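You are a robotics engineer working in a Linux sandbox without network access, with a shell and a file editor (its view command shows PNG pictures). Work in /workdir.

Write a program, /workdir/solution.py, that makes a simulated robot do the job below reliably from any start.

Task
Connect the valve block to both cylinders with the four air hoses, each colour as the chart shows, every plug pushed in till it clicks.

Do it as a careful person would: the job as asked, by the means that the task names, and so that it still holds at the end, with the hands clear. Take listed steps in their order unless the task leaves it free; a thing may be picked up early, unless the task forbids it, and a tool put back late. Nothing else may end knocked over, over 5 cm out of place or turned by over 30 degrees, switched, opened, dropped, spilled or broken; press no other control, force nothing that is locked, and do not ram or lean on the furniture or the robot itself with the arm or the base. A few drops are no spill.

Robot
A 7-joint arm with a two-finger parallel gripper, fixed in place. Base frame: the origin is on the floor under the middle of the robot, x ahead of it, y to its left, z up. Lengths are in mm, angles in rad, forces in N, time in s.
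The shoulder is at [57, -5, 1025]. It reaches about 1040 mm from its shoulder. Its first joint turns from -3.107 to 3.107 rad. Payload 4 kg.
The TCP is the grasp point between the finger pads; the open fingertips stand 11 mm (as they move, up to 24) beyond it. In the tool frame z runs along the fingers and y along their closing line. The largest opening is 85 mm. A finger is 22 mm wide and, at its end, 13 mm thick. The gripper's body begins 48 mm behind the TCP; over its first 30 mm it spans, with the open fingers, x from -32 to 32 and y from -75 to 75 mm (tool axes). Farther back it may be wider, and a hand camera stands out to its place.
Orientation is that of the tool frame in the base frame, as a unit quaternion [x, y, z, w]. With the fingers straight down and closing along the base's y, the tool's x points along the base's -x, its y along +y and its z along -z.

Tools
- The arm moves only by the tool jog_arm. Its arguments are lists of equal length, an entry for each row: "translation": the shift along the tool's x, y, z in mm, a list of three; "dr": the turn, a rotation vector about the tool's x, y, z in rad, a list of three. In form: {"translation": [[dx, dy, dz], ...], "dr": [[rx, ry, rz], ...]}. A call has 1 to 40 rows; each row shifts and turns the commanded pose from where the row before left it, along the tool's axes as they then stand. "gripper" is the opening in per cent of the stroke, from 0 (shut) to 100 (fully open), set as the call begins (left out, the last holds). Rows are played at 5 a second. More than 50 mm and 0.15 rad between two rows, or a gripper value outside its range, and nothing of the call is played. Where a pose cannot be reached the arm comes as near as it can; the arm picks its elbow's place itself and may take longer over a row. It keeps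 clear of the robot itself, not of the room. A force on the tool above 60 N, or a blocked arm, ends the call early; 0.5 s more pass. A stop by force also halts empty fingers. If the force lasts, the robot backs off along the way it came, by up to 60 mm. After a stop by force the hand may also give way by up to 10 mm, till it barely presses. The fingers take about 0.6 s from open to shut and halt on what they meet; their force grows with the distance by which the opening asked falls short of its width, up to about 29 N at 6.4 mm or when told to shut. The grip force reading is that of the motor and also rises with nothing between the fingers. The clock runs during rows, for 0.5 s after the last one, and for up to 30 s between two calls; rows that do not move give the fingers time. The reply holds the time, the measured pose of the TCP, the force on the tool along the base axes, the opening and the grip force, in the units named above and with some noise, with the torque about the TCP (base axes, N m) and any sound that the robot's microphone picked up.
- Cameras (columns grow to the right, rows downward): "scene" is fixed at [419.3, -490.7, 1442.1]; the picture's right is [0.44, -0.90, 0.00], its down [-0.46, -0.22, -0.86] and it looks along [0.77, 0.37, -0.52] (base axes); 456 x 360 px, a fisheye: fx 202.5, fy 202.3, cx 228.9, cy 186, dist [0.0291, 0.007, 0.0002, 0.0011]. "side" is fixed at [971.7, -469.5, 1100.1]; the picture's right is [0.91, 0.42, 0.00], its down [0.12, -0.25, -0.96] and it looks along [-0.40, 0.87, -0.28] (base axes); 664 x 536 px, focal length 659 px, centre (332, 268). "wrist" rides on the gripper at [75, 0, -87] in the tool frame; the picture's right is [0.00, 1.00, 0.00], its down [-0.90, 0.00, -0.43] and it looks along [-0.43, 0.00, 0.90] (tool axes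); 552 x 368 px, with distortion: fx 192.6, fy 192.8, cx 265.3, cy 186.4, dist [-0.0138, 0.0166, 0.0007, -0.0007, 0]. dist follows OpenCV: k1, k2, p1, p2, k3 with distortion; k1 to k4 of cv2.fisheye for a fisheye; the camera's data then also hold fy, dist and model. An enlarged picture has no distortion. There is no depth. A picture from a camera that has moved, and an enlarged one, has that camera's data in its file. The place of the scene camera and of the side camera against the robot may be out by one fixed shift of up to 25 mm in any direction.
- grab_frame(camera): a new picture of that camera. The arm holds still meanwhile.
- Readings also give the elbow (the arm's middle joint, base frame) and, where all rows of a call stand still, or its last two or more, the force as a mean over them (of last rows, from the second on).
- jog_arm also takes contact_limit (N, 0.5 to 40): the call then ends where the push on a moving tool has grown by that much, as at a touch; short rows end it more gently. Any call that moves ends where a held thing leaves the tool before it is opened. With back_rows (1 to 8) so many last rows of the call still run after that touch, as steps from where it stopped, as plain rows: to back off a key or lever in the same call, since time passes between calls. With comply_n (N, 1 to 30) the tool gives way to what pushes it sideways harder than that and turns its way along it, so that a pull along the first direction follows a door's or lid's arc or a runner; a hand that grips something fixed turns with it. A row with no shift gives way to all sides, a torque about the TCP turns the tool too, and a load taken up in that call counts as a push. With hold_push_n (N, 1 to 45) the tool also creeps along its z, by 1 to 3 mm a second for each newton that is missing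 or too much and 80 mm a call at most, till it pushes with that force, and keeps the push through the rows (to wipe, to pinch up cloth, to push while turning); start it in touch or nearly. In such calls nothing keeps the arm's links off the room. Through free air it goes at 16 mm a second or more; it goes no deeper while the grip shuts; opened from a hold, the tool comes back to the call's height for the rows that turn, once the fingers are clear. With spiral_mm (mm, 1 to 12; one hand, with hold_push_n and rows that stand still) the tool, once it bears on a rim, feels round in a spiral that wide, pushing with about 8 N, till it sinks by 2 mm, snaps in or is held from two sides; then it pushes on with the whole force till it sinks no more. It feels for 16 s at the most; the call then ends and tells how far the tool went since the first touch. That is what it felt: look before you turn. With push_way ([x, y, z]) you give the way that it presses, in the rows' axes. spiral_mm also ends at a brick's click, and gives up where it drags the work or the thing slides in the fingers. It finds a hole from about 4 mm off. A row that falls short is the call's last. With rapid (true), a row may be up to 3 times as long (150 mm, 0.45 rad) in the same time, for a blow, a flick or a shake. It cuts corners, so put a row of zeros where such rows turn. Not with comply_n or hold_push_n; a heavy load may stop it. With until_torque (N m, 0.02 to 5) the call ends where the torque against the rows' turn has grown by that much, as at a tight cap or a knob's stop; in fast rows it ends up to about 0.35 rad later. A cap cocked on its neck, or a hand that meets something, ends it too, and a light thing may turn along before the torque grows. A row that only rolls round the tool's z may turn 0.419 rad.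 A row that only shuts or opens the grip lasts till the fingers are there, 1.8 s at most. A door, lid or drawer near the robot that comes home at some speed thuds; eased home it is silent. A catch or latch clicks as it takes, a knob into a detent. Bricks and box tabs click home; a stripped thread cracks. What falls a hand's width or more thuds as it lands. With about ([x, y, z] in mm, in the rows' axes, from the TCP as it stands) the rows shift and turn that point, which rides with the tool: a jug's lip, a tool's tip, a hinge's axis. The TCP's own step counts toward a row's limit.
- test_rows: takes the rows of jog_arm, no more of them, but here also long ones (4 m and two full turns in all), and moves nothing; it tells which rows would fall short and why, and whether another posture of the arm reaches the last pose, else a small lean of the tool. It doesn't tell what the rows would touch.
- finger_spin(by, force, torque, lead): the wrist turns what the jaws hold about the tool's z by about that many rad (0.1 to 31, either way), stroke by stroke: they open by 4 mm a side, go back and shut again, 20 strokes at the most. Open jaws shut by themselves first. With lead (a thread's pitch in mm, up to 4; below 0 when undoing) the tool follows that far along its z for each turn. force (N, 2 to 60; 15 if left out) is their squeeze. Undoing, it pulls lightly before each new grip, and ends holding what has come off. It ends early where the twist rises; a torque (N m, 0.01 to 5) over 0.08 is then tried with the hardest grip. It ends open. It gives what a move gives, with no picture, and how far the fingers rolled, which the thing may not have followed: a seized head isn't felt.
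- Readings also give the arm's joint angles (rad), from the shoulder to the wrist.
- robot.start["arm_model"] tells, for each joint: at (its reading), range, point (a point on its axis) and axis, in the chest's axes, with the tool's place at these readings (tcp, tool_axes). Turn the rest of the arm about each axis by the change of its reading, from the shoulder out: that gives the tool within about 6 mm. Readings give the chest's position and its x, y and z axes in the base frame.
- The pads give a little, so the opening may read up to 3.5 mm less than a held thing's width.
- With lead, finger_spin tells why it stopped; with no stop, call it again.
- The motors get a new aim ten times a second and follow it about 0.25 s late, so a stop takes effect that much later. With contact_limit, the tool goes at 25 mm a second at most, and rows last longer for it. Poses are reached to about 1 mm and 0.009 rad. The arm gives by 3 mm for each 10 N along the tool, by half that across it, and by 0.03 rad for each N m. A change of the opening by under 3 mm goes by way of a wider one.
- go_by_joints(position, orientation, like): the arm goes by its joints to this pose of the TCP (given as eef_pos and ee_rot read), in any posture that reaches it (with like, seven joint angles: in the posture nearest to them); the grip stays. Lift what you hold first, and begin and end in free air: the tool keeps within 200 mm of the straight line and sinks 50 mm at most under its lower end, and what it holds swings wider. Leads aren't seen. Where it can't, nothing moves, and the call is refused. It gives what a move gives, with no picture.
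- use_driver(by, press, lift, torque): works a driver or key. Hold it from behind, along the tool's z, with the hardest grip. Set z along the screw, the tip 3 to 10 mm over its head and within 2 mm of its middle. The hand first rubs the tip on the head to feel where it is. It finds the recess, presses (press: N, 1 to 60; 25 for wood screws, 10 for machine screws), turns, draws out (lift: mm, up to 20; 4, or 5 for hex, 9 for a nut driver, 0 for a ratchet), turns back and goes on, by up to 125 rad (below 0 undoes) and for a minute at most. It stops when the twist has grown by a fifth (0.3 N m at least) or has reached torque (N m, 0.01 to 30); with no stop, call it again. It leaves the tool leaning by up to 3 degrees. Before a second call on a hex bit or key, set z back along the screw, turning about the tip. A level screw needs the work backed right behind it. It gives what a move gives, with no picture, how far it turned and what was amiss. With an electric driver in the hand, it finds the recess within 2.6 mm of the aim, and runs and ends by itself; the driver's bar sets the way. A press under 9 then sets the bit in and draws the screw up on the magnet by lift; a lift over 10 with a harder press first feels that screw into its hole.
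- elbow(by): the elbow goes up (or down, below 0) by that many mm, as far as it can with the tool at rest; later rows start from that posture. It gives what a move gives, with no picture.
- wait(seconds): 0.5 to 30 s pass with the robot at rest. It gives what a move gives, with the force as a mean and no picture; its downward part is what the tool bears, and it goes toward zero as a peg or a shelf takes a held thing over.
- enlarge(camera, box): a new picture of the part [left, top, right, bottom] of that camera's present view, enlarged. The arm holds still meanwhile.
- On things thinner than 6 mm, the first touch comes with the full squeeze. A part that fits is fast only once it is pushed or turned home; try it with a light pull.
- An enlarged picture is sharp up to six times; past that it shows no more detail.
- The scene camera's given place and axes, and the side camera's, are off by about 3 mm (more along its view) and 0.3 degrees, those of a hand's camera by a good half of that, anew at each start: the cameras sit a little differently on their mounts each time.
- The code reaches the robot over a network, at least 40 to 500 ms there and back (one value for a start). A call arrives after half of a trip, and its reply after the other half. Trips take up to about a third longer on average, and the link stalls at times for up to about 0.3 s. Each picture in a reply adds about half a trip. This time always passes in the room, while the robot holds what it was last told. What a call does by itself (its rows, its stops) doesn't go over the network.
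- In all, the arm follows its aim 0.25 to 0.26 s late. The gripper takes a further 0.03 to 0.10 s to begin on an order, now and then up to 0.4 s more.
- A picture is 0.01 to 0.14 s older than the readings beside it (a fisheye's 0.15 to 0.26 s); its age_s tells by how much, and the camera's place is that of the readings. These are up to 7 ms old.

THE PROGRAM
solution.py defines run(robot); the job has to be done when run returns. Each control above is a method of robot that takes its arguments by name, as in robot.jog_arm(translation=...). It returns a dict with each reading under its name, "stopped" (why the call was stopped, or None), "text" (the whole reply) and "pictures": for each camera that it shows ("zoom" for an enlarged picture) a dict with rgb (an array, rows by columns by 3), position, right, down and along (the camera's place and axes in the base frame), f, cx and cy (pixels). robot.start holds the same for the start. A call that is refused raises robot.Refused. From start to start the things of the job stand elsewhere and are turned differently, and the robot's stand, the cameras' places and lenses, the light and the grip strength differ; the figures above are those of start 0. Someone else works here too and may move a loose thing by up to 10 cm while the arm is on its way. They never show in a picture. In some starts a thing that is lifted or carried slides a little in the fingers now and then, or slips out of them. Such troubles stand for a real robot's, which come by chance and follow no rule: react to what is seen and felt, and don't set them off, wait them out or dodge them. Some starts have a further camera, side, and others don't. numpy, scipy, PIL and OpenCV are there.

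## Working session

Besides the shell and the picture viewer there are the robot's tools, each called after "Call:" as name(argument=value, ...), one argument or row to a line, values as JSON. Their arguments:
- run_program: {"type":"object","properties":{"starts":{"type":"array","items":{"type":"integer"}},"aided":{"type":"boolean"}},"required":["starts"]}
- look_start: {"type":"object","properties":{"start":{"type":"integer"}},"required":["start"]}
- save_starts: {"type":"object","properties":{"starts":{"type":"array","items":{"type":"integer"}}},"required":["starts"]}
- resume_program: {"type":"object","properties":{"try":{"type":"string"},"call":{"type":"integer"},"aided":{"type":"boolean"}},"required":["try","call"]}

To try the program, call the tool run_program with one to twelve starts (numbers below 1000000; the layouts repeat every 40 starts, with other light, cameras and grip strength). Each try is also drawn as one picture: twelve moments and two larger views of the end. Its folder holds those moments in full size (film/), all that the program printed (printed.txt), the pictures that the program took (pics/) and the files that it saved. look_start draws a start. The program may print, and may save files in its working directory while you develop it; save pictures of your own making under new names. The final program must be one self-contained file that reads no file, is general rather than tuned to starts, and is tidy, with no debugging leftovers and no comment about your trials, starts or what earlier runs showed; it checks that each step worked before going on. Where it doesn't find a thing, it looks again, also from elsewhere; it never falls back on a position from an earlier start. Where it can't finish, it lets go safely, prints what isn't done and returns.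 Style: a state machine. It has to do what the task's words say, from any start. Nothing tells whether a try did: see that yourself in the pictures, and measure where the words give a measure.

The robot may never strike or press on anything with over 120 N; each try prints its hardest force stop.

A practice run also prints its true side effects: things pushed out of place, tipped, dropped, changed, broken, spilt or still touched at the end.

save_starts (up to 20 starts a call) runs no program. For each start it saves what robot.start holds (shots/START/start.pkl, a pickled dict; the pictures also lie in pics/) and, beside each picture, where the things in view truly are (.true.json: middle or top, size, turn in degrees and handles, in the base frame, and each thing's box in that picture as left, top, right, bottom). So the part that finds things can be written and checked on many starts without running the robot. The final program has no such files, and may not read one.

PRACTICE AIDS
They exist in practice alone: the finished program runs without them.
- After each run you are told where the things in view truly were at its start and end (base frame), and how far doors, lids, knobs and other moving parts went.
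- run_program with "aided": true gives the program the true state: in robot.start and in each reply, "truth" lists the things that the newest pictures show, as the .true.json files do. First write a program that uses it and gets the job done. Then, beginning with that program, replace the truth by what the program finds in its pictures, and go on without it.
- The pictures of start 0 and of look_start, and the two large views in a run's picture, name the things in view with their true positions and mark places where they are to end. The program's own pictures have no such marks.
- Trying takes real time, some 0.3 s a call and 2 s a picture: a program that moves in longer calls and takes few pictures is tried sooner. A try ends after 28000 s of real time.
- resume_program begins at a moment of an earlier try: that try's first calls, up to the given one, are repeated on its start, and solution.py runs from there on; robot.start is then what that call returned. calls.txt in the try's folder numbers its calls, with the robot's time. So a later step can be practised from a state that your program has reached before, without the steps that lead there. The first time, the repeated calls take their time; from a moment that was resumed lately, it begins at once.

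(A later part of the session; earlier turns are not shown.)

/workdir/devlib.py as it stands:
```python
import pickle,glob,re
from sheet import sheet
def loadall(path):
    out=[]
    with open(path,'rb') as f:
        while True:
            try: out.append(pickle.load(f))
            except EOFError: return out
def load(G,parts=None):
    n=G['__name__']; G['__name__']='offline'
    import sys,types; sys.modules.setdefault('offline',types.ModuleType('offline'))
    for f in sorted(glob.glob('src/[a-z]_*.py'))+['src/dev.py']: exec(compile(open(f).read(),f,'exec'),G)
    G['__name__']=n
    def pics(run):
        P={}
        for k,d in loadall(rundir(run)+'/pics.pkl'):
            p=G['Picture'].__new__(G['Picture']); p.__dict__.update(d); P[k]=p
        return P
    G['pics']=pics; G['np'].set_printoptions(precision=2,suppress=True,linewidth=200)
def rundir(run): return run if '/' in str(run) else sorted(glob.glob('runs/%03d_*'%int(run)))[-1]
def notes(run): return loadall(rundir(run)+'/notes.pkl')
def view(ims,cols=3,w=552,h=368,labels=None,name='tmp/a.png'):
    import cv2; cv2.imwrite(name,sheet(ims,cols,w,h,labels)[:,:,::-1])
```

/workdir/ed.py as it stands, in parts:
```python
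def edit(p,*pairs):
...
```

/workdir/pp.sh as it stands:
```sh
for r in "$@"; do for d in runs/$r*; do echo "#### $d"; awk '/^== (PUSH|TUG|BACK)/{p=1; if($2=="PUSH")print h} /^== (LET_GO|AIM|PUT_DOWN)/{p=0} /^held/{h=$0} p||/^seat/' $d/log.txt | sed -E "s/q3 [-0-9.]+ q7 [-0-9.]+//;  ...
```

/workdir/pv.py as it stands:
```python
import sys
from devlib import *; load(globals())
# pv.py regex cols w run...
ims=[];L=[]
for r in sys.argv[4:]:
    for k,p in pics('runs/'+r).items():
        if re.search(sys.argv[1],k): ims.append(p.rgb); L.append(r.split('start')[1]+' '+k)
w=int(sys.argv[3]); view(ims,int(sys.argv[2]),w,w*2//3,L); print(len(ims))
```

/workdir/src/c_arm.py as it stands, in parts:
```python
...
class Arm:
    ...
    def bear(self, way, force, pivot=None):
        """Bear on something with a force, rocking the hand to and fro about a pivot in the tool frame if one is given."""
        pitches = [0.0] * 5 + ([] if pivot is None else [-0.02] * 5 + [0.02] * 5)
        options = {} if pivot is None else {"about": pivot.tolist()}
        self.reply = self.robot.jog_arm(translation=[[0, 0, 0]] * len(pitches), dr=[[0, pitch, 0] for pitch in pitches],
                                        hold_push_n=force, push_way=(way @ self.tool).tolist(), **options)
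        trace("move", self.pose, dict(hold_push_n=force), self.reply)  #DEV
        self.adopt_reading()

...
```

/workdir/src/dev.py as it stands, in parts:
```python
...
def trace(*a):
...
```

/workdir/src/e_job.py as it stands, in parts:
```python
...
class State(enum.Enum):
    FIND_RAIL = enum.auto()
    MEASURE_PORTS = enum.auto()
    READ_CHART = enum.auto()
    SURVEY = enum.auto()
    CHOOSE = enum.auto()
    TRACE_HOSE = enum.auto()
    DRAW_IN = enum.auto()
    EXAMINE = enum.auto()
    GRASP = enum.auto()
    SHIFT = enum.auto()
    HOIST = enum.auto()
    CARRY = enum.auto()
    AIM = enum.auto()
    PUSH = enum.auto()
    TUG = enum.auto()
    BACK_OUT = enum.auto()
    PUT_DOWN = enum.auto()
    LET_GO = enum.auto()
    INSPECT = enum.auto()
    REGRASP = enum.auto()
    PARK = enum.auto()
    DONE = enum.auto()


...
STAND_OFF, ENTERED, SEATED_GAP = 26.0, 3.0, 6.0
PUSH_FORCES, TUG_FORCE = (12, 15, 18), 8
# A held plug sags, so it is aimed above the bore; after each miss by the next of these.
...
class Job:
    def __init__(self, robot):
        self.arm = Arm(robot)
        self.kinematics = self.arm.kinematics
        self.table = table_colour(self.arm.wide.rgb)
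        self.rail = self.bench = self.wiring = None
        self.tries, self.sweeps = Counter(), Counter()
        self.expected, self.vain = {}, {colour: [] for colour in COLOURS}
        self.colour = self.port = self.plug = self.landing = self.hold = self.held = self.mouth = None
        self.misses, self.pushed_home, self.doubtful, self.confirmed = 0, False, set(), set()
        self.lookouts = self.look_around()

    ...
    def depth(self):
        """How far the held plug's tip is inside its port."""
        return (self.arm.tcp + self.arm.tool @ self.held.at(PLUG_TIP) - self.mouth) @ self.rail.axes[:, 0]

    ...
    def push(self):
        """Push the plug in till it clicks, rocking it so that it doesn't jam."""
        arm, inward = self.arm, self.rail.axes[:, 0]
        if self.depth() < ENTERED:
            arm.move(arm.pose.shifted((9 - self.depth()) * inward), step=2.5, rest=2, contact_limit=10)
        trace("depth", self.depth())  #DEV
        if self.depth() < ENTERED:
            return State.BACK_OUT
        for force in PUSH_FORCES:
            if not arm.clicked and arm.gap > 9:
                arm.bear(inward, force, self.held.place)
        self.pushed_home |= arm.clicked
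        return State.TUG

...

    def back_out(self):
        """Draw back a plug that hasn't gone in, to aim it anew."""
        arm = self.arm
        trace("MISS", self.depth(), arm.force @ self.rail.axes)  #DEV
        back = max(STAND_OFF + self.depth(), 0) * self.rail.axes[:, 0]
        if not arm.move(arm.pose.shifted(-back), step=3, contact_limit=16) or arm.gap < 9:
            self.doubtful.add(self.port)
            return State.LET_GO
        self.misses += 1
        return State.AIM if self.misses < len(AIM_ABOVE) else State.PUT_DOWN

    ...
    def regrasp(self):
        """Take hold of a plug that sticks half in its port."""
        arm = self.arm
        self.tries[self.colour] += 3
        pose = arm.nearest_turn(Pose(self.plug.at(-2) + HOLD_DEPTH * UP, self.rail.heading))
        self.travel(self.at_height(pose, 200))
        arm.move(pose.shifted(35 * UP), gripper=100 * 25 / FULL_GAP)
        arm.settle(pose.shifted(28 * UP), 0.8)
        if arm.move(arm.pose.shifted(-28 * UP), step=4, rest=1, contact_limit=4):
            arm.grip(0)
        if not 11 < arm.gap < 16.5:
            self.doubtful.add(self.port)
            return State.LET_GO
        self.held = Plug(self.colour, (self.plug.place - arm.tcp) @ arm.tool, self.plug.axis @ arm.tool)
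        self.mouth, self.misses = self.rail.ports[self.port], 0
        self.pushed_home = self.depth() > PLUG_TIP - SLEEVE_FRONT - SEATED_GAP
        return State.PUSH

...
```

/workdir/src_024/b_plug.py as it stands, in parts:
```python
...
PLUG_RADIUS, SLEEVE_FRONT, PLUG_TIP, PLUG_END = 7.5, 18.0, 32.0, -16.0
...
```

```bash
cd /workdir && python3 - <<'E'
from ed import edit
edit('src/c_arm.py',
("""        pitches = [0.0] * 5 + ([] if pivot is None else [-0.02] * 5 + [0.02] * 5)
""","""        pitches = [0.0] * 8 if pivot is None else [0.0] * 5 + [-0.02] * 5 + [0.02] * 5
"""))
edit('src/e_job.py',
(("        self.pushed_home |= arm.clicked","    def back_out"),
"""        trace("pull", self.depth(), arm.force @ inward, arm.clicked)  #DEV
        return State.RELEASE if arm.clicked else State.TUG

    def tug(self):
        \"\"\"Try a plug that hasn't clicked with a light pull: one that was found in its port may have been home before.\"\"\"
        arm, inward, deepest = self.arm, self.rail.axes[:, 0], self.depth()
        arm.bear(-inward, TUG_FORCE)
        holds = deepest - self.depth() < 4 and arm.force @ inward > TUG_FORCE / 2
        trace("MISS tug", deepest, self.depth(), arm.force @ inward, self.found_in_port, holds)  #DEV
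        if self.depth() < ENTERED:
            return State.BACK_OUT
        arm.bear(inward, PUSH_FORCES[0])
        if arm.clicked or (holds and self.found_in_port):
            return State.RELEASE
        arm.bear(inward, 1)
        self.doubtful.add(self.port)
        return State.LET_GO

    def release(self):
        \"\"\"Take the load off a plug that is home, and note it.\"\"\"
        self.arm.bear(self.rail.axes[:, 0], 2)
        self.bench.seated[self.port], self.vain[self.colour] = self.colour, []
        return State.LET_GO

"""),
("    BACK_OUT = enum.auto()\n","    RELEASE = enum.auto()\n    BACK_OUT = enum.auto()\n"),
("(12, 15, 18), 8","(12, 15, 18), 6"),
("self.pushed_home = self.depth() > PLUG_TIP - SLEEVE_FRONT - SEATED_GAP","self.found_in_port = True"),
("self.pushed_home","self.found_in_port"),
)
E
sed -i 's/(PUSH|TUG|BACK)/(PUSH|TUG|BACK|RELEASE)/' pp.sh; ./build.sh; python3 ls.py 027 | grep -v "I .*REGRASP" | cut -c1-220
```

```text
# 027_start19 t 953 14 tries
   t171 r1 [-45.0 -267.0 6.4] h179 s0 m0.09 g29/15 c0.00 l0.10 H !PUT_DOWN held [-2.7 -2.3 18.4] [-98.5 0.0 -17.3] 0.17
   t332 r2 [-138.4 12.0 7.4] h-39 s-3 m0.11 g15/4 c2.25 l0.06 !SHIFT P([-175.4 48.7 24.5] -104 l0.06) !stop
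   t425 g5 [-176.7 -409.7 6.9] h146 s1 m0.09 g29/15 c0.00 l0.12 H ok13.9 !MISS doubtful held [-1.9 -2.3 16.3] [-99.8 0.6 6.6] 0.18
   t600 g6 [-83.2 -296.7 7.5] h-50 s-0 m0.09 g29/15 c0.00 l0.10 C ok12.6 !MISS -20.38 [0.2 0.1 -0.2] held [-0.7 -2.2 16.3] [-99.3 -0.0 11.6] 0.18 ok13.0
   t681 b3 [-66.3 305.7 7.0] h-149 s-0 m0.13 g29/15 c0.00 l0.10 H ok14.1 !MISS doubtful held [-2.0 -2.4 17.9] [-99.5 0.6 10.1] 0.30
# 027_start2 t 1082 17 tries
   t44 y0 [-93.2 273.5 8.0] h169 s-1 m0.11 g29/15 c0.00 l0.08 H ok14.9 !MISS doubtful held [3.1 -0.3 18.5] [-99.8 -0.6 6.1] 0.16
   t207 y4 [-110.8 -27.4 7.5] h-66 s-0 m0.11 g29/15 c0.00 l0.10 C ok14.3 !MISS doubtful held [0.1 0.1 17.0] [-99.6 -1.1 9.3] 0.19
   t373 r2 [-163.1 -299.0 5.7] h169 s1 m0.12 g29/15 c0.00 l0.12 H ok15.4 !MISS -4.40 [-0.3 0.3 -0.5] held [1.7 -0.2 18.0] [-99.6 0.5 9.0] 0.23 ok15.4
   t469 r1 [-100.2 235.5 6.2] h43 s0 m0.11 g29/15 c0.00 l0.10 C ok14.8 !MISS doubtful held [0.6 -0.0 17.1] [-99.6 0.2 9.0] 0.23
   t690 g6 [-98.9 -312.4 6.9] h-56 s0 m0.11 g29/15 c0.00 l0.11 C ok14.7 !MISS doubtful held [0.5 -0.3 18.0] [-99.6 -0.8 8.9] 0.21
   t876 b7 [-104.9 -235.1 8.9] h-57 s-3 m0.14 g29/15 c0.00 l0.05 C ok13.5 !MISS doubtful held [0.8 -0.0 13.7] [-99.1 -0.5 13.0] 0.30
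# 027_start22 t 636 9 tries
   t370 g6 [-88.1 -293.5 9.4] h-51 s-1 m0.09 g29/15 c0.00 l0.09 C ok15.0 !MISS doubtful held [-0.4 1.7 17.9] [-99.9 -1.1 3.9] 0.20
# 027_start23 t 1113 19 tries
   t48 y4 [-95.5 362.1 5.7] h171 s0 m0.12 g29/15 c0.00 l0.11 H ok14.7 !MISS doubtful held [-2.3 0.7 17.3] [-99.8 0.6 6.9] 0.23
   t212 y0 [-126.5 164.3 6.4] h56 s-0 m0.11 g29/15 c0.00 l0.10 C ok14.7 !MISS doubtful held [-0.3 1.1 17.9] [-99.6 0.5 8.9] 0.20
   t372 r2 [-74.5 -211.4 5.4] h151 s1 m0.12 g29/15 c0.00 l0.11 H ok14.8 !MISS doubtful held [-1.5 1.2 18.9] [-99.6 -0.4 8.7] 0.26
   t791 b3 [-10.8 418.9 6.4] h168 s0 m0.14 g21/7 c1.60 !SHIFT P([-42.3 406.1 23.0] -192 l0.00)
   t888 b7 [-138.3 -136.5 7.4] h-72 s-1 m0.14 g21/7 c1.60 !SHIFT P([-147.8 -166.1 23.4] -72 l0.00)
   t926 b7 [-154.2 -134.4 7.2] h-81 s-1 m0.14 g26/15 c0.06 l0.09 C ok13.3 !MISS doubtful held [-0.7 0.9 16.8] [-99.5 -0.6 10.0] 0.30
# 027_start25 t 773 13 tries
   t114 y4 [-103.2 -14.1 8.5] h-70 s-0 m0.10 g29/15 c0.00 l0.09 C !MISS 2.24 [-9.0 -1.5 2.5] held [-0.7 0.0 17.8] [-99.8 -0.7 6.7] 0.18 ok13.8
   t252 r2 [-145.6 -43.7 10.3] h-103 s-15 m0.13 g29/15 c0.00 .touch C ok15.5 !MISS doubtful held [-0.0 0.4 13.6] [-96.5 -0.7 26.4] 0.33
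# 027_start28 t 887 12 tries
   t124 !stop
   t248 r2 [-67.5 -179.9 6.1] h-163 s1 m0.10 g29/15 c0.70 !SHIFT P([-85.3 -159.9 25.0] -343 l0.00) !stop
# 027_start30 t 1186 22 tries
   t178 r1 [-57.0 -160.9 5.9] h-161 s0 m0.11 g29/15 c0.15 H ok15.5 !MISS -6.99 [-0.8 -0.4 0.3] held [-1.5 -0.2 17.1] [-100.0 -0.9 -1.9] 0.19 ok15.7 !MISS doubtful held [-1.8 -0.1 17.6] [-100.0 -0.7 -1.2] 0.19
   t378 r2 [-42.9 -35.2 4.9] h-111 s0 m0.00 g14/4 c4.55 .touch !SHIFT P([-148.5 51.8 29.4] -62 l0.00)
   t444 r2
   t471 r2
   t492 r2
   t512 r2
   t532 g5 [-101.8 -438.9 6.2] h175 s1 m0.10 g29/15 c0.00 l0.12 H ok13.6 !MISS doubtful held [-1.0 -0.6 16.0] [-99.1 -0.6 13.7] 0.19
   t914 b7 [-137.8 -237.8 10.0] h-69 s-3 m0.13 g14/4 c2.45 .touch !SHIFT P([-194.7 -154.0 24.6] -67 l0.00) !stop
   t954 b7 [-141.8 -245.3 7.5] h-71 s-2 m0.12 g14/4 c2.85 .touch !SHIFT P([-209.6 -155.1 24.8] -56 l0.00) !stop
   t992 b7 [-159.6 -252.7 7.4] h-88 s-1 m0.12 g29/15 c0.00 l0.08 C ok13.6 !MISS doubtful held [-0.1 -0.3 14.9] [-99.4 -0.3 11.3] 0.25
# 027_start35 t 877 11 tries
   t499 b3 [-114.9 429.8 7.2] h164 s-0 m0.11 g29/15 c0.00 l0.10 H ok15.4 !MISS doubtful held [-1.0 1.1 19.3] [-99.9 0.2 5.0] 0.33
   t650 b7 [-89.0 -217.8 7.9] h-55 s-3 m0.11 g29/15 c0.00 l0.05 C ok12.0 !MISS doubtful held [2.2 1.2 15.3] [-99.1 -0.3 13.2] 0.28
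# 027_start36 t 845 13 tries
   t253 r1 [-146.9 284.4 7.2] h73 s4 m0.11 g29/15 c0.00 l0.17 .touch C ok16.0 !MISS doubtful held [0.1 -0.6 18.1] [-99.8 -0.2 5.9] 0.24
   t362 g5 [-153.4 -352.8 6.4] h-176 s0 m0.10 g29/15 c0.00 l0.11 H ok14.6 !MISS doubtful held [-1.1 -1.1 17.5] [-99.3 0.3 11.4] 0.21
   t529 g6 [-100.2 -286.0 5.8] h-53 s0 m0.12 g29/15 c0.00 l0.11 C ok13.9 !MISS doubtful held [0.7 -0.9 18.6] [-99.3 -0.3 11.8] 0.24
# 027_start38 t 972 13 tries
   t114 y0 [-98.8 137.4 9.1] h42 s-1 m0.09 g29/15 c0.00 l0.09 C ok13.8 !MISS doubtful held [-0.5 -1.6 16.8] [-99.8 -0.1 7.0] 0.18
   t310 g6 [-96.0 -315.1 7.7] h-57 s1 m0.10 g24/15 c0.28 l0.12 C ok12.0 !MISS doubtful held [-2.5 -1.9 15.4] [-99.0 -0.9 14.3] 0.21
   t613 r1 [-88.0 292.2 7.2] h50 s0 m0.09 g29/15 c0.00 l0.10 C ok14.1 !MISS doubtful held [-0.2 -1.8 17.5] [-99.6 0.6 8.9] 0.23
# 027_start4 t 856 13 tries
   t52 y0 [-75.9 363.2 6.5] h169 s0 m0.11 g19/7 c1.65 !SHIFT P([-107.9 348.1 23.1] -191 l0.00) !stop
   t212 y4 [-77.8 372.3 8.7] h-179 s-1 m0.11 g18/4 c1.76 .touch !SHIFT P([-47.0 394.7 24.8] -179 l0.00)
   t526 g5 [-24.9 -502.8 6.2] h163 s1 m0.09 g29/15 c0.00 l0.11 H ok13.6 !MISS doubtful held [-0.7 -0.9 18.1] [-99.5 0.8 10.3] 0.21
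# 027_start7 t 877 12 tries
   t114 y4 [-120.8 -27.2 8.9] h-71 s-0 m0.10 g29/15 c0.00 l0.10 C ok13.1 !MISS doubtful held [1.9 -1.7 16.0] [-99.5 -0.4 10.3] 0.17
   t290 g5 [-144.9 -453.7 5.8] h-160 s1 m0.09 g29/15 c0.00 l0.12 H !MISS 1.52 [-1.1 1.6 -1.0] held [0.6 -1.6 16.9] [-100.0 0.6 3.0] 0.16 ok14.0
   t523 r1 [-122.6 232.2 7.6] h51 s-0 m0.09 g29/15 c0.00 l0.10 C ok13.8 !MISS doubtful held [-0.3 -1.2 17.8] [-99.6 0.3 9.1] 0.24
   t779 b7 [-107.8 -232.9 8.0] h-57 s-0 m0.10 g29/15 c0.00 l0.10 C !MISS 0.84 [-0.1 0.4 2.6] held [3.9 -1.7 15.5] [-99.5 -0.2 10.3] 0.24 ok13.4
```

Call:
run_program(
  starts=[19,30,36,22,35,28,38,2,4,23,7,25],
)

```text
start 19: the program ran to its end; ended at 618 s after 274 calls; force stops 0; side effects: none; picture: runs/028_start19/film.png
truly, at the start (base frame, mm): red air hose middle [510.0, -414.0, 743.0]; red plug middle [401.0, -342.0, 747.0], turned -91.0 degrees; red plug middle [400.0, -392.0, 747.0], turned -91.0 degrees; blue air hose middle [529.0, 169.0, 744.0]; blue plug middle [404.0, 197.0, 747.0], turned -96.0 degrees; blue plug middle [399.0, 147.0, 747.0], turned -96.0 degrees; yellow air hose middle [431.0, 187.0, 743.0]; yellow plug middle [306.0, 204.0, 747.0], turned -94.0 degrees; yellow plug middle [303.0, 154.0, 747.0], turned -94.0 degrees; green air hose middle [388.0, -581.0, 743.0]; green plug middle [296.0, -489.0, 747.0], turned -124.0 degrees; green plug middle [268.0, -530.0, 747.0], turned -124.0 degrees; hose chart middle [642.0, -158.0, 873.0], turned -92.0 degrees
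truly, at the end (base frame, mm): red air hose middle [326.0, 30.0, 763.0]; red plug middle [440.0, -51.0, 780.0], turned 90.0 degrees; red plug middle [440.0, 42.0, 780.0], turned 90.0 degrees; blue air hose middle [348.0, -216.0, 766.0]; blue plug middle [440.0, -97.0, 780.0], turned 91.0 degrees; blue plug middle [440.0, -338.0, 780.0], turned 89.0 degrees; yellow air hose middle [329.0, -27.0, 759.0]; yellow plug middle [440.0, -143.0, 780.0], turned 89.0 degrees; yellow plug middle [438.0, 98.0, 780.0], turned 90.0 degrees; green air hose middle [315.0, -233.0, 758.0]; green plug middle [439.0, -282.0, 780.0], turned 90.0 degrees; green plug middle [440.0, -189.0, 780.0], turned 90.0 degrees; hose chart middle [642.0, -158.0, 873.0], turned -92.0 degrees
All four hoses are connected as the chart shows.
[2, 3, 2, 2]

start 30: the program ran to its end; ended at 661 s after 312 calls; force stops 0; side effects: none; picture: runs/028_start30/film.png
truly, at the start (base frame, mm): red air hose middle [615.0, 305.0, 743.0]; red plug middle [510.0, 320.0, 747.0], turned -25.0 degrees; red plug middle [555.0, 298.0, 747.0], turned -25.0 degrees; blue air hose middle [144.0, 725.0, 743.0]; blue plug middle [18.0, 693.0, 747.0], turned -66.0 degrees; blue plug middle [36.0, 656.0, 747.0], turned -67.0 degrees; yellow air hose middle [206.0, 625.0, 743.0]; yellow plug middle [128.0, 524.0, 747.0], turned -27.0 degrees; yellow plug middle [169.0, 497.0, 747.0], turned -25.0 degrees; green air hose middle [755.0, 195.0, 743.0]; green plug middle [640.0, 132.0, 747.0], turned -50.0 degrees; green plug middle [672.0, 93.0, 747.0], turned -50.0 degrees
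truly, at the end (base frame, mm): red air hose middle [315.0, 498.0, 757.0]; red plug middle [317.0, 588.0, 780.0], turned 135.0 degrees; red plug middle [382.0, 523.0, 780.0], turned -46.0 degrees; blue air hose middle [419.0, 327.0, 763.0]; blue plug middle [585.0, 320.0, 780.0], turned 135.0 degrees; blue plug middle [415.0, 490.0, 780.0], turned 135.0 degrees; yellow air hose middle [284.0, 464.0, 758.0]; yellow plug middle [447.0, 457.0, 779.0], turned 134.0 degrees; yellow plug middle [277.0, 628.0, 780.0], turned 135.0 degrees; green air hose middle [424.0, 304.0, 758.0]; green plug middle [546.0, 359.0, 780.0], turned 135.0 degrees; green plug middle [480.0, 425.0, 780.0], turned 135.0 degrees; hose chart middle [683.0, 587.0, 873.0], turned -55.0 degrees
All four hoses are connected as the chart shows.
[2, 4, 2, 2]

start 36: the program ran to its end; ended at 566 s after 252 calls; force stops 0; side effects: none; picture: runs/028_start36/film.png
truly, at the start (base frame, mm): red air hose middle [478.0, -132.0, 771.0]; red plug middle [365.0, -158.0, 747.0], turned -76.0 degrees; red plug middle [380.0, -208.0, 747.0], turned -74.0 degrees; blue air hose middle [627.0, 508.0, 743.0]; blue plug middle [499.0, 534.0, 747.0], turned -90.0 degrees; blue plug middle [499.0, 484.0, 747.0], turned -91.0 degrees; yellow air hose middle [555.0, 393.0, 743.0]; yellow plug middle [425.0, 402.0, 747.0], turned -83.0 degrees; yellow plug middle [431.0, 352.0, 747.0], turned -83.0 degrees; green air hose middle [466.0, -290.0, 743.0]; green plug middle [336.0, -276.0, 747.0], turned -86.0 degrees; green plug middle [340.0, -326.0, 747.0], turned -86.0 degrees
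truly, at the end (base frame, mm): red air hose middle [366.0, 138.0, 772.0]; red plug middle [490.0, 99.0, 780.0], turned 90.0 degrees; red plug middle [490.0, 192.0, 780.0], turned 91.0 degrees; blue air hose middle [377.0, -65.0, 764.0]; blue plug middle [490.0, -188.0, 780.0], turned 90.0 degrees; blue plug middle [490.0, 53.0, 780.0], turned 90.0 degrees; yellow air hose middle [379.0, 128.0, 759.0]; yellow plug middle [490.0, 7.0, 780.0], turned 90.0 degrees; yellow plug middle [490.0, 248.0, 780.0], turned 90.0 degrees; green air hose middle [365.0, -84.0, 758.0]; green plug middle [490.0, -132.0, 780.0], turned 90.0 degrees; green plug middle [489.0, -39.0, 780.0], turned 90.0 degrees; hose chart middle [748.0, -50.0, 873.0], turned -86.0 degrees
All four hoses are connected as the chart shows.
[2, 2, 2, 2]

start 22: the program ran to its end; ended at 544 s after 260 calls; force stops 0; side effects: none; picture: runs/028_start22/film.png
truly, at the start (base frame, mm): red air hose middle [431.0, -195.0, 743.0]; red plug middle [342.0, -132.0, 747.0], turned -59.0 degrees; red plug middle [368.0, -175.0, 747.0], turned -59.0 degrees; blue air hose middle [548.0, 498.0, 743.0]; blue plug middle [419.0, 515.0, 747.0], turned -87.0 degrees; blue plug middle [422.0, 465.0, 747.0], turned -87.0 degrees; yellow air hose middle [423.0, 331.0, 743.0]; yellow plug middle [315.0, 392.0, 747.0], turned -119.0 degrees; yellow plug middle [291.0, 349.0, 747.0], turned -119.0 degrees; green air hose middle [396.0, -314.0, 743.0]; green plug middle [286.0, -243.0, 747.0], turned -112.0 degrees; green plug middle [267.0, -290.0, 747.0], turned -112.0 degrees
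truly, at the end (base frame, mm): red air hose middle [364.0, 215.0, 765.0]; red plug middle [440.0, 99.0, 780.0], turned 90.0 degrees; red plug middle [440.0, 192.0, 780.0], turned 90.0 degrees; blue air hose middle [327.0, -65.0, 764.0]; blue plug middle [440.0, -188.0, 780.0], turned 89.0 degrees; blue plug middle [440.0, 53.0, 780.0], turned 90.0 degrees; yellow air hose middle [330.0, 121.0, 758.0]; yellow plug middle [440.0, 7.0, 780.0], turned 89.0 degrees; yellow plug middle [440.0, 248.0, 780.0], turned 90.0 degrees; green air hose middle [315.0, -83.0, 759.0]; green plug middle [440.0, -132.0, 780.0], turned 90.0 degrees; green plug middle [440.0, -39.0, 780.0], turned 90.0 degrees; hose chart middle [690.0, 3.0, 873.0], turned -95.0 degrees
All four hoses are connected as the chart shows.
[2, 2, 2, 2]

start 35: the program ran to its end; ended at 662 s after 264 calls; force stops 0; side effects: none; picture: runs/028_start35/film.png
truly, at the start (base frame, mm): red air hose middle [538.0, -374.0, 743.0]; red plug middle [435.0, -292.0, 747.0], turned -113.0 degrees; red plug middle [415.0, -338.0, 747.0], turned -113.0 degrees; blue air hose middle [509.0, 350.0, 743.0]; blue plug middle [393.0, 410.0, 747.0], turned -107.0 degrees; blue plug middle [379.0, 362.0, 747.0], turned -107.0 degrees; yellow air hose middle [480.0, 204.0, 743.0]; yellow plug middle [356.0, 185.0, 747.0], turned -78.0 degrees; yellow plug middle [366.0, 136.0, 747.0], turned -78.0 degrees; green air hose middle [446.0, -539.0, 743.0]; green plug middle [359.0, -442.0, 747.0], turned -127.0 degrees; green plug middle [329.0, -481.0, 747.0], turned -127.0 degrees; hose chart middle [743.0, -80.0, 873.0], turned -82.0 degrees
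truly, at the end (base frame, mm): red air hose middle [365.0, 54.0, 761.0]; red plug middle [490.0, -1.0, 780.0], turned 90.0 degrees; red plug middle [490.0, 92.0, 780.0], turned 90.0 degrees; blue air hose middle [377.0, -165.0, 764.0]; blue plug middle [490.0, -288.0, 780.0], turned 90.0 degrees; blue plug middle [490.0, -47.0, 780.0], turned 90.0 degrees; yellow air hose middle [379.0, 23.0, 759.0]; yellow plug middle [490.0, -93.0, 780.0], turned 89.0 degrees; yellow plug middle [489.0, 148.0, 780.0], turned 90.0 degrees; green air hose middle [365.0, -182.0, 758.0]; green plug middle [490.0, -232.0, 780.0], turned 90.0 degrees; green plug middle [490.0, -139.0, 780.0], turned 90.0 degrees; hose chart middle [743.0, -80.0, 873.0], turned -82.0 degrees
All four hoses are connected as the chart shows.
[2, 2, 2, 2]

start 28: the program ran to its end; ended at 666 s after 276 calls; force stops 0; side effects: none; picture: runs/028_start28/film.png
truly, at the start (base frame, mm): red air hose middle [507.0, -339.0, 743.0]; red plug middle [426.0, -253.0, 747.0], turned -73.0 degrees; red plug middle [441.0, -300.0, 747.0], turned -73.0 degrees; blue air hose middle [585.0, 274.0, 743.0]; blue plug middle [496.0, 370.0, 747.0], turned -126.0 degrees; blue plug middle [467.0, 330.0, 747.0], turned -126.0 degrees; yellow air hose middle [514.0, 90.0, 800.0]; yellow plug middle [449.0, 175.0, 747.0], turned -114.0 degrees; yellow plug middle [428.0, 129.0, 747.0], turned -114.0 degrees; green air hose middle [625.0, -513.0, 743.0]; green plug middle [498.0, -481.0, 747.0], turned -93.0 degrees; green plug middle [496.0, -531.0, 747.0], turned -93.0 degrees
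truly, at the end (base frame, mm): red air hose middle [400.0, 110.0, 763.0]; red plug middle [490.0, -1.0, 780.0], turned 90.0 degrees; red plug middle [490.0, 92.0, 780.0], turned 90.0 degrees; blue air hose middle [376.0, -161.0, 766.0]; blue plug middle [489.0, -288.0, 780.0], turned 90.0 degrees; blue plug middle [490.0, -47.0, 780.0], turned 90.0 degrees; yellow air hose middle [381.0, 20.0, 759.0]; yellow plug middle [490.0, -93.0, 780.0], turned -93.0 degrees; yellow plug middle [490.0, 148.0, 780.0], turned 90.0 degrees; green air hose middle [365.0, -183.0, 758.0]; green plug middle [490.0, -232.0, 780.0], turned 90.0 degrees; green plug middle [490.0, -139.0, 780.0], turned 90.0 degrees; hose chart middle [783.0, -202.0, 873.0], turned -93.0 degrees
All four hoses are connected as the chart shows.
[2, 3, 2, 2]

start 38: the program ran to its end; ended at 727 s after 300 calls; force stops 0; side effects: none; picture: runs/028_start38/film.png
truly, at the start (base frame, mm): red air hose middle [769.0, 156.0, 745.0]; red plug middle [641.0, 102.0, 747.0], turned -60.0 degrees; red plug middle [679.0, 77.0, 748.0], turned -65.0 degrees; blue air hose middle [222.0, 716.0, 743.0]; blue plug middle [131.0, 623.0, 747.0], turned -34.0 degrees; blue plug middle [172.0, 595.0, 747.0], turned -34.0 degrees; yellow air hose middle [336.0, 563.0, 743.0]; yellow plug middle [209.0, 544.0, 747.0], turned -75.0 degrees; yellow plug middle [223.0, 496.0, 747.0], turned -75.0 degrees; green air hose middle [779.0, 79.0, 745.0]; green plug middle [678.0, -1.0, 747.0], turned -41.0 degrees; green plug middle [713.0, -35.0, 747.0], turned -41.0 degrees
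truly, at the end (base frame, mm): red air hose middle [298.0, 289.0, 760.0]; red plug middle [418.0, 346.0, 780.0], turned 135.0 degrees; red plug middle [352.0, 412.0, 780.0], turned 135.0 degrees; blue air hose middle [454.0, 150.0, 763.0]; blue plug middle [620.0, 142.0, 780.0], turned 135.0 degrees; blue plug middle [450.0, 313.0, 780.0], turned 135.0 degrees; yellow air hose middle [321.0, 285.0, 759.0]; yellow plug middle [483.0, 281.0, 780.0], turned 135.0 degrees; yellow plug middle [312.0, 450.0, 780.0], turned 136.0 degrees; green air hose middle [459.0, 129.0, 757.0]; green plug middle [581.0, 183.0, 780.0], turned 135.0 degrees; green plug middle [515.0, 248.0, 780.0], turned 135.0 degrees; hose chart middle [635.0, 478.0, 873.0], turned -41.0 degrees
All four hoses are connected as the chart shows.
[2, 4, 2, 2]

start 2: the program ran to its end; ended at 549 s after 253 calls; force stops 0; side effects: none; picture: runs/028_start2/film.png
truly, at the start (base frame, mm): red air hose middle [681.0, 31.0, 743.0]; red plug middle [565.0, -26.0, 747.0], turned -56.0 degrees; red plug middle [593.0, -68.0, 747.0], turned -56.0 degrees; blue air hose middle [283.0, 656.0, 743.0]; blue plug middle [156.0, 630.0, 747.0], turned -68.0 degrees; blue plug middle [175.0, 584.0, 747.0], turned -68.0 degrees; yellow air hose middle [291.0, 530.0, 743.0]; yellow plug middle [180.0, 467.0, 747.0], turned -55.0 degrees; yellow plug middle [209.0, 426.0, 747.0], turned -55.0 degrees; green air hose middle [852.0, 66.0, 743.0]; green plug middle [729.0, 22.0, 747.0], turned -60.0 degrees; green plug middle [755.0, -21.0, 747.0], turned -60.0 degrees
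truly, at the end (base frame, mm): red air hose middle [304.0, 284.0, 760.0]; red plug middle [418.0, 346.0, 780.0], turned 135.0 degrees; red plug middle [352.0, 412.0, 780.0], turned 135.0 degrees; blue air hose middle [454.0, 150.0, 764.0]; blue plug middle [621.0, 143.0, 780.0], turned 135.0 degrees; blue plug middle [450.0, 313.0, 780.0], turned 135.0 degrees; yellow air hose middle [321.0, 285.0, 759.0]; yellow plug middle [482.0, 281.0, 780.0], turned 134.0 degrees; yellow plug middle [312.0, 451.0, 780.0], turned 136.0 degrees; green air hose middle [459.0, 128.0, 758.0]; green plug middle [581.0, 183.0, 780.0], turned 135.0 degrees; green plug middle [515.0, 248.0, 780.0], turned 135.0 degrees; hose chart middle [636.0, 521.0, 873.0], turned -39.0 degrees
All four hoses are connected as the chart shows.
[2, 2, 2, 2]

start 4: the program ran to its end; ended at 632 s after 278 calls; force stops 0; side effects: none; picture: runs/028_start4/film.png
truly, at the start (base frame, mm): red air hose middle [644.0, 212.0, 743.0]; red plug middle [551.0, 116.0, 747.0], turned -19.0 degrees; red plug middle [598.0, 99.0, 747.0], turned -19.0 degrees; blue air hose middle [105.0, 636.0, 743.0]; blue plug middle [-21.0, 611.0, 747.0], turned -64.0 degrees; blue plug middle [-6.0, 564.0, 747.0], turned -71.0 degrees; yellow air hose middle [185.0, 657.0, 745.0]; yellow plug middle [71.0, 603.0, 747.0], turned -56.0 degrees; yellow plug middle [87.0, 571.0, 747.0], turned -56.0 degrees; green air hose middle [838.0, 81.0, 743.0]; green plug middle [714.0, 42.0, 747.0], turned -62.0 degrees; green plug middle [737.0, -2.0, 747.0], turned -62.0 degrees
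truly, at the end (base frame, mm): red air hose middle [214.0, 375.0, 761.0]; red plug middle [346.0, 416.0, 780.0], turned 135.0 degrees; red plug middle [281.0, 482.0, 780.0], turned 136.0 degrees; blue air hose middle [385.0, 220.0, 759.0]; blue plug middle [550.0, 214.0, 780.0], turned 135.0 degrees; blue plug middle [379.0, 384.0, 780.0], turned 136.0 degrees; yellow air hose middle [249.0, 356.0, 761.0]; yellow plug middle [412.0, 352.0, 780.0], turned 135.0 degrees; yellow plug middle [241.0, 521.0, 780.0], turned 135.0 degrees; green air hose middle [385.0, 201.0, 759.0]; green plug middle [510.0, 253.0, 780.0], turned 135.0 degrees; green plug middle [445.0, 319.0, 780.0], turned 135.0 degrees; hose chart middle [665.0, 453.0, 873.0], turned -43.0 degrees
All four hoses are connected as the chart shows.
[2, 3, 2, 2]

start 23: the program ran to its end; ended at 621 s after 301 calls; force stops 0; side effects: none; picture: runs/028_start23/film.png
truly, at the start (base frame, mm): red air hose middle [646.0, 162.0, 743.0]; red plug middle [515.0, 184.0, 747.0], turned -74.0 degrees; red plug middle [529.0, 136.0, 747.0], turned -74.0 degrees; blue air hose middle [241.0, 687.0, 745.0]; blue plug middle [122.0, 656.0, 749.0], turned 98.0 degrees; blue plug middle [129.0, 625.0, 747.0], turned 123.0 degrees; yellow air hose middle [225.0, 585.0, 743.0]; yellow plug middle [109.0, 525.0, 747.0], turned -54.0 degrees; yellow plug middle [140.0, 486.0, 747.0], turned -52.0 degrees; green air hose middle [626.0, 70.0, 743.0]; green plug middle [522.0, -12.0, 747.0], turned -18.0 degrees; green plug middle [569.0, -27.0, 747.0], turned -17.0 degrees
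truly, at the end (base frame, mm): red air hose middle [267.0, 332.0, 762.0]; red plug middle [317.0, 447.0, 780.0], turned 135.0 degrees; red plug middle [382.0, 381.0, 780.0], turned 135.0 degrees; blue air hose middle [435.0, 198.0, 770.0]; blue plug middle [585.0, 178.0, 780.0], turned -45.0 degrees; blue plug middle [415.0, 348.0, 780.0], turned -45.0 degrees; yellow air hose middle [283.0, 323.0, 760.0]; yellow plug middle [447.0, 316.0, 780.0], turned 135.0 degrees; yellow plug middle [277.0, 486.0, 780.0], turned 136.0 degrees; green air hose middle [405.0, 199.0, 758.0]; green plug middle [546.0, 218.0, 780.0], turned 135.0 degrees; green plug middle [480.0, 283.0, 780.0], turned 135.0 degrees; hose chart middle [593.0, 545.0, 873.0], turned -46.0 degrees
All four hoses are connected as the chart shows.
[2, 2, 2, 4]

start 7: the program ran to its end; ended at 597 s after 270 calls; force stops 0; side effects: none; picture: runs/028_start7/film.png
truly, at the start (base frame, mm): red air hose middle [780.0, 153.0, 743.0]; red plug middle [681.0, 69.0, 747.0], turned -39.0 degrees; red plug middle [720.0, 38.0, 747.0], turned -39.0 degrees; blue air hose middle [102.0, 607.0, 743.0]; blue plug middle [-7.0, 536.0, 747.0], turned -46.0 degrees; blue plug middle [27.0, 500.0, 747.0], turned -46.0 degrees; yellow air hose middle [244.0, 560.0, 743.0]; yellow plug middle [126.0, 521.0, 747.0], turned -70.0 degrees; yellow plug middle [143.0, 474.0, 747.0], turned -70.0 degrees; green air hose middle [698.0, 30.0, 745.0]; green plug middle [610.0, -69.0, 747.0], turned -25.0 degrees; green plug middle [655.0, -90.0, 747.0], turned -25.0 degrees
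truly, at the end (base frame, mm): red air hose middle [264.0, 323.0, 760.0]; red plug middle [383.0, 381.0, 780.0], turned 135.0 degrees; red plug middle [317.0, 447.0, 780.0], turned 135.0 degrees; blue air hose middle [418.0, 186.0, 764.0]; blue plug middle [585.0, 178.0, 780.0], turned 135.0 degrees; blue plug middle [415.0, 349.0, 780.0], turned 135.0 degrees; yellow air hose middle [287.0, 320.0, 759.0]; yellow plug middle [447.0, 316.0, 780.0], turned 135.0 degrees; yellow plug middle [277.0, 486.0, 780.0], turned 135.0 degrees; green air hose middle [416.0, 171.0, 757.0]; green plug middle [545.0, 217.0, 780.0], turned 134.0 degrees; green plug middle [480.0, 284.0, 780.0], turned 135.0 degrees; hose chart middle [633.0, 486.0, 873.0], turned -52.0 degrees
All four hoses are connected as the chart shows.
[2, 2, 2, 2]

start 25: the program ran to its end; ended at 582 s after 277 calls; force stops 0; side effects: none; picture: runs/028_start25/film.png
truly, at the start (base frame, mm): red air hose middle [500.0, 296.0, 778.0]; red plug middle [447.0, 202.0, 747.0], turned -15.0 degrees; red plug middle [496.0, 189.0, 747.0], turned -15.0 degrees; blue air hose middle [16.0, 674.0, 743.0]; blue plug middle [-102.0, 620.0, 747.0], turned -55.0 degrees; blue plug middle [-73.0, 580.0, 747.0], turned -55.0 degrees; yellow air hose middle [163.0, 680.0, 743.0]; yellow plug middle [76.0, 599.0, 747.0], turned -53.0 degrees; yellow plug middle [106.0, 559.0, 747.0], turned -53.0 degrees; green air hose middle [569.0, 170.0, 743.0]; green plug middle [445.0, 131.0, 747.0], turned -62.0 degrees; green plug middle [468.0, 87.0, 747.0], turned -62.0 degrees
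truly, at the end (base frame, mm): red air hose middle [161.0, 435.0, 761.0]; red plug middle [276.0, 487.0, 780.0], turned 133.0 degrees; red plug middle [210.0, 553.0, 780.0], turned 135.0 degrees; blue air hose middle [312.0, 292.0, 764.0]; blue plug middle [479.0, 284.0, 780.0], turned 135.0 degrees; blue plug middle [309.0, 455.0, 780.0], turned 135.0 degrees; yellow air hose middle [187.0, 425.0, 757.0]; yellow plug middle [340.0, 421.0, 780.0], turned 135.0 degrees; yellow plug middle [171.0, 593.0, 780.0], turned 135.0 degrees; green air hose middle [317.0, 270.0, 758.0]; green plug middle [440.0, 324.0, 780.0], turned 135.0 degrees; green plug middle [374.0, 390.0, 780.0], turned 135.0 degrees; hose chart middle [501.0, 598.0, 873.0], turned -58.0 degrees
All four hoses are connected as the chart shows.
[2, 2, 2, 2]
```

```bash
cd /workdir; cp -r src src_028; python3 ls.py 028 | cut -c1-220; python3 ls.py -a 027_start30 | cut -c1-200 | sed -n 4,14p; python3 pv.py "over|plug" 5 380 027_start30 >/dev/null; grep -n "^pic\|^== \|^end\|^fit\|^shift" runs/027_start30/log.txt | awk -F: '$1>215 && $1<420' | cut -c1-150 | head -70
```

```text
# 028_start19 t 618 9 tries
   t233 r2 [-141.0 15.7 7.4] h-40 s-4 m0.11 g15/4 c2.24 l0.06 .touch !SHIFT P([-157.7 31.8 25.5] -105 l0.06) !stop
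# 028_start2 t 549 8 tries
# 028_start22 t 544 8 tries
# 028_start23 t 621 10 tries
   t416 b3 [-11.7 417.7 6.5] h168 s0 m0.13 g21/7 c1.60 !SHIFT P([-43.8 404.9 23.7] -192 l0.00)
   t510 b7 [-135.7 -129.7 8.3] h-76 s-1 m0.14 g21/7 c1.60 !SHIFT P([-147.6 -181.0 21.7] -76 l0.00) !stop
# 028_start25 t 582 8 tries
   t360 g6 [-78.1 -259.4 8.0] h-41 s-0 m0.09 g29/15 c0.00 l0.09 C !MISS 1.92 [-1.7 -0.1 2.7] held [1.3 -0.1 18.7] [-99.7 -0.0 7.9] 0.19 ok13.7
# 028_start28 t 666 9 tries
   t185 r2 [-67.3 -180.7 6.5] h-163 s0 m0.10 g29/15 c0.70 .touch !SHIFT P([-106.4 -178.9 23.5] -343 l0.00)
# 028_start30 t 661 10 tries
   t236 r2 [-49.6 -33.8 4.8] h-110 s0 m0.00
   t272 r2 [-56.5 -34.3 4.8] h-104 s0 m0.00 g18/4 c2.15 .touch !SHIFT P([-102.0 -3.8 23.4] -50 l0.00) !stop
# 028_start35 t 662 8 tries
# 028_start36 t 566 8 tries
# 028_start38 t 726 10 tries
   t255 g6 [-69.0 -334.9 8.3] h-54 s-2 m0.10 g18/4 c2.05 .touch !SHIFT P([-48.1 -317.7 25.1] -64 l0.00)
   t315 g6 [-40.8 -383.9 9.6] h-82 s-2 m0.11 g14/4 c1.85 .touch !SHIFT P([-148.2 -315.3 25.2] -80 l0.00) !stop
# 028_start4 t 632 9 tries
   t174 y4 [-73.6 383.2 9.6] h179 s-1 m0.14 g14/4 c1.83 .touch !SHIFT P([-42.8 426.9 25.2] -181 l0.00)
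# 028_start7 t 597 8 tries
   t178 r1 [-57.0 -160.9 5.9] h-161 s0 m0.11 g29/15 c0.15 H ok15.5 !MISS -6.99 [-0.8 -0.4 0.3] held [-1.5 -0.2 17.1] [-100.0 -0.9 -1.9] 0.19 ok15.7 !MISS doubtful held [-1.8 -0.1 17.6] [-100.0 -0.7 -1
   t265 I 0:-4 1:-9 !REGRASP ok12.7 !MISS doubtful held [-1.8 -0.1 17.6] [-100.0 -0.7 -1.2] 0.19
   t320 I 0:-4 1:-6 !REGRASP ok13.4
   t378 r2 [-42.9 -35.2 4.9] h-111 s0 m0.00 g14/4 c4.55 .touch !SHIFT P([-148.5 51.8 29.4] -62 l0.00)
   t444 r2
   t471 r2
   t492 r2
   t512 r2
   t532 g5 [-101.8 -438.9 6.2] h175 s1 m0.10 g29/15 c0.00 l0.12 H ok13.6 !MISS doubtful held [-1.0 -0.6 16.0] [-99.1 -0.6 13.7] 0.19
   t598 I 0:-4 1:-4 4:-3 5:-7 !REGRASP ok13.8 !MISS doubtful held [-1.0 -0.6 16.0] [-99.1 -0.6 13.7] 0.19
   t658 I 0:-4 1:-4 4:-3 5:-5 !REGRASP ok13.6 !MISS doubtful held [-1.0 -0.6 16.0] [-99.1 -0.6 13.7] 0.19
216:== CHOOSE red 1
217:== INSPECT red 1
222:pic 025_seat
225:== REGRASP red 1
236:== PUSH red 1
241:== TUG red 1
246:== LET_GO red 1
249:== CHOOSE red 1
250:== INSPECT red 1
255:pic 026_seat
258:== REGRASP red 1
270:== PUSH red 1
275:== TUG red 1
279:== LET_GO red 1
282:== CHOOSE red 1
287:pic 027_over
290:pic 028_over
293:pic 029_over
296:pic 030_over
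299:pic 031_over
302:pic 032_over
304:== EXAMINE red 2
306:pic 033_plug
308:pic 034_plug
310:pic 035_plug
311:fit red([-42.9 -35.2 4.9] h-111 s0 m0.00) red([-42.9 -35.2 4.9] h-111 s0 m0.00)
313:== GRASP red 2
325:== SHIFT red 2
326:shift P([-148.5 51.8 29.4] -62 l0.00)
329:== LET_GO red 2
332:== CHOOSE red 2
337:pic 036_over
340:pic 037_over
343:pic 038_over
346:pic 039_over
349:pic 040_over
352:pic 041_over
354:== EXAMINE red 2
356:pic 042_plug
357:== CHOOSE red 2
360:pic 043_over
363:pic 044_over
366:pic 045_over
369:pic 046_over
372:pic 047_over
375:pic 048_over
377:== EXAMINE red 2
379:pic 049_plug
380:== CHOOSE red 2
383:pic 050_over
386:pic 051_over
389:pic 052_over
392:pic 053_over
395:pic 054_over
398:pic 055_over
400:== EXAMINE red 2
402:pic 056_plug
403:== CHOOSE red 2
406:pic 057_over
409:pic 058_over
412:pic 059_over
415:pic 060_over
418:pic 061_over
```

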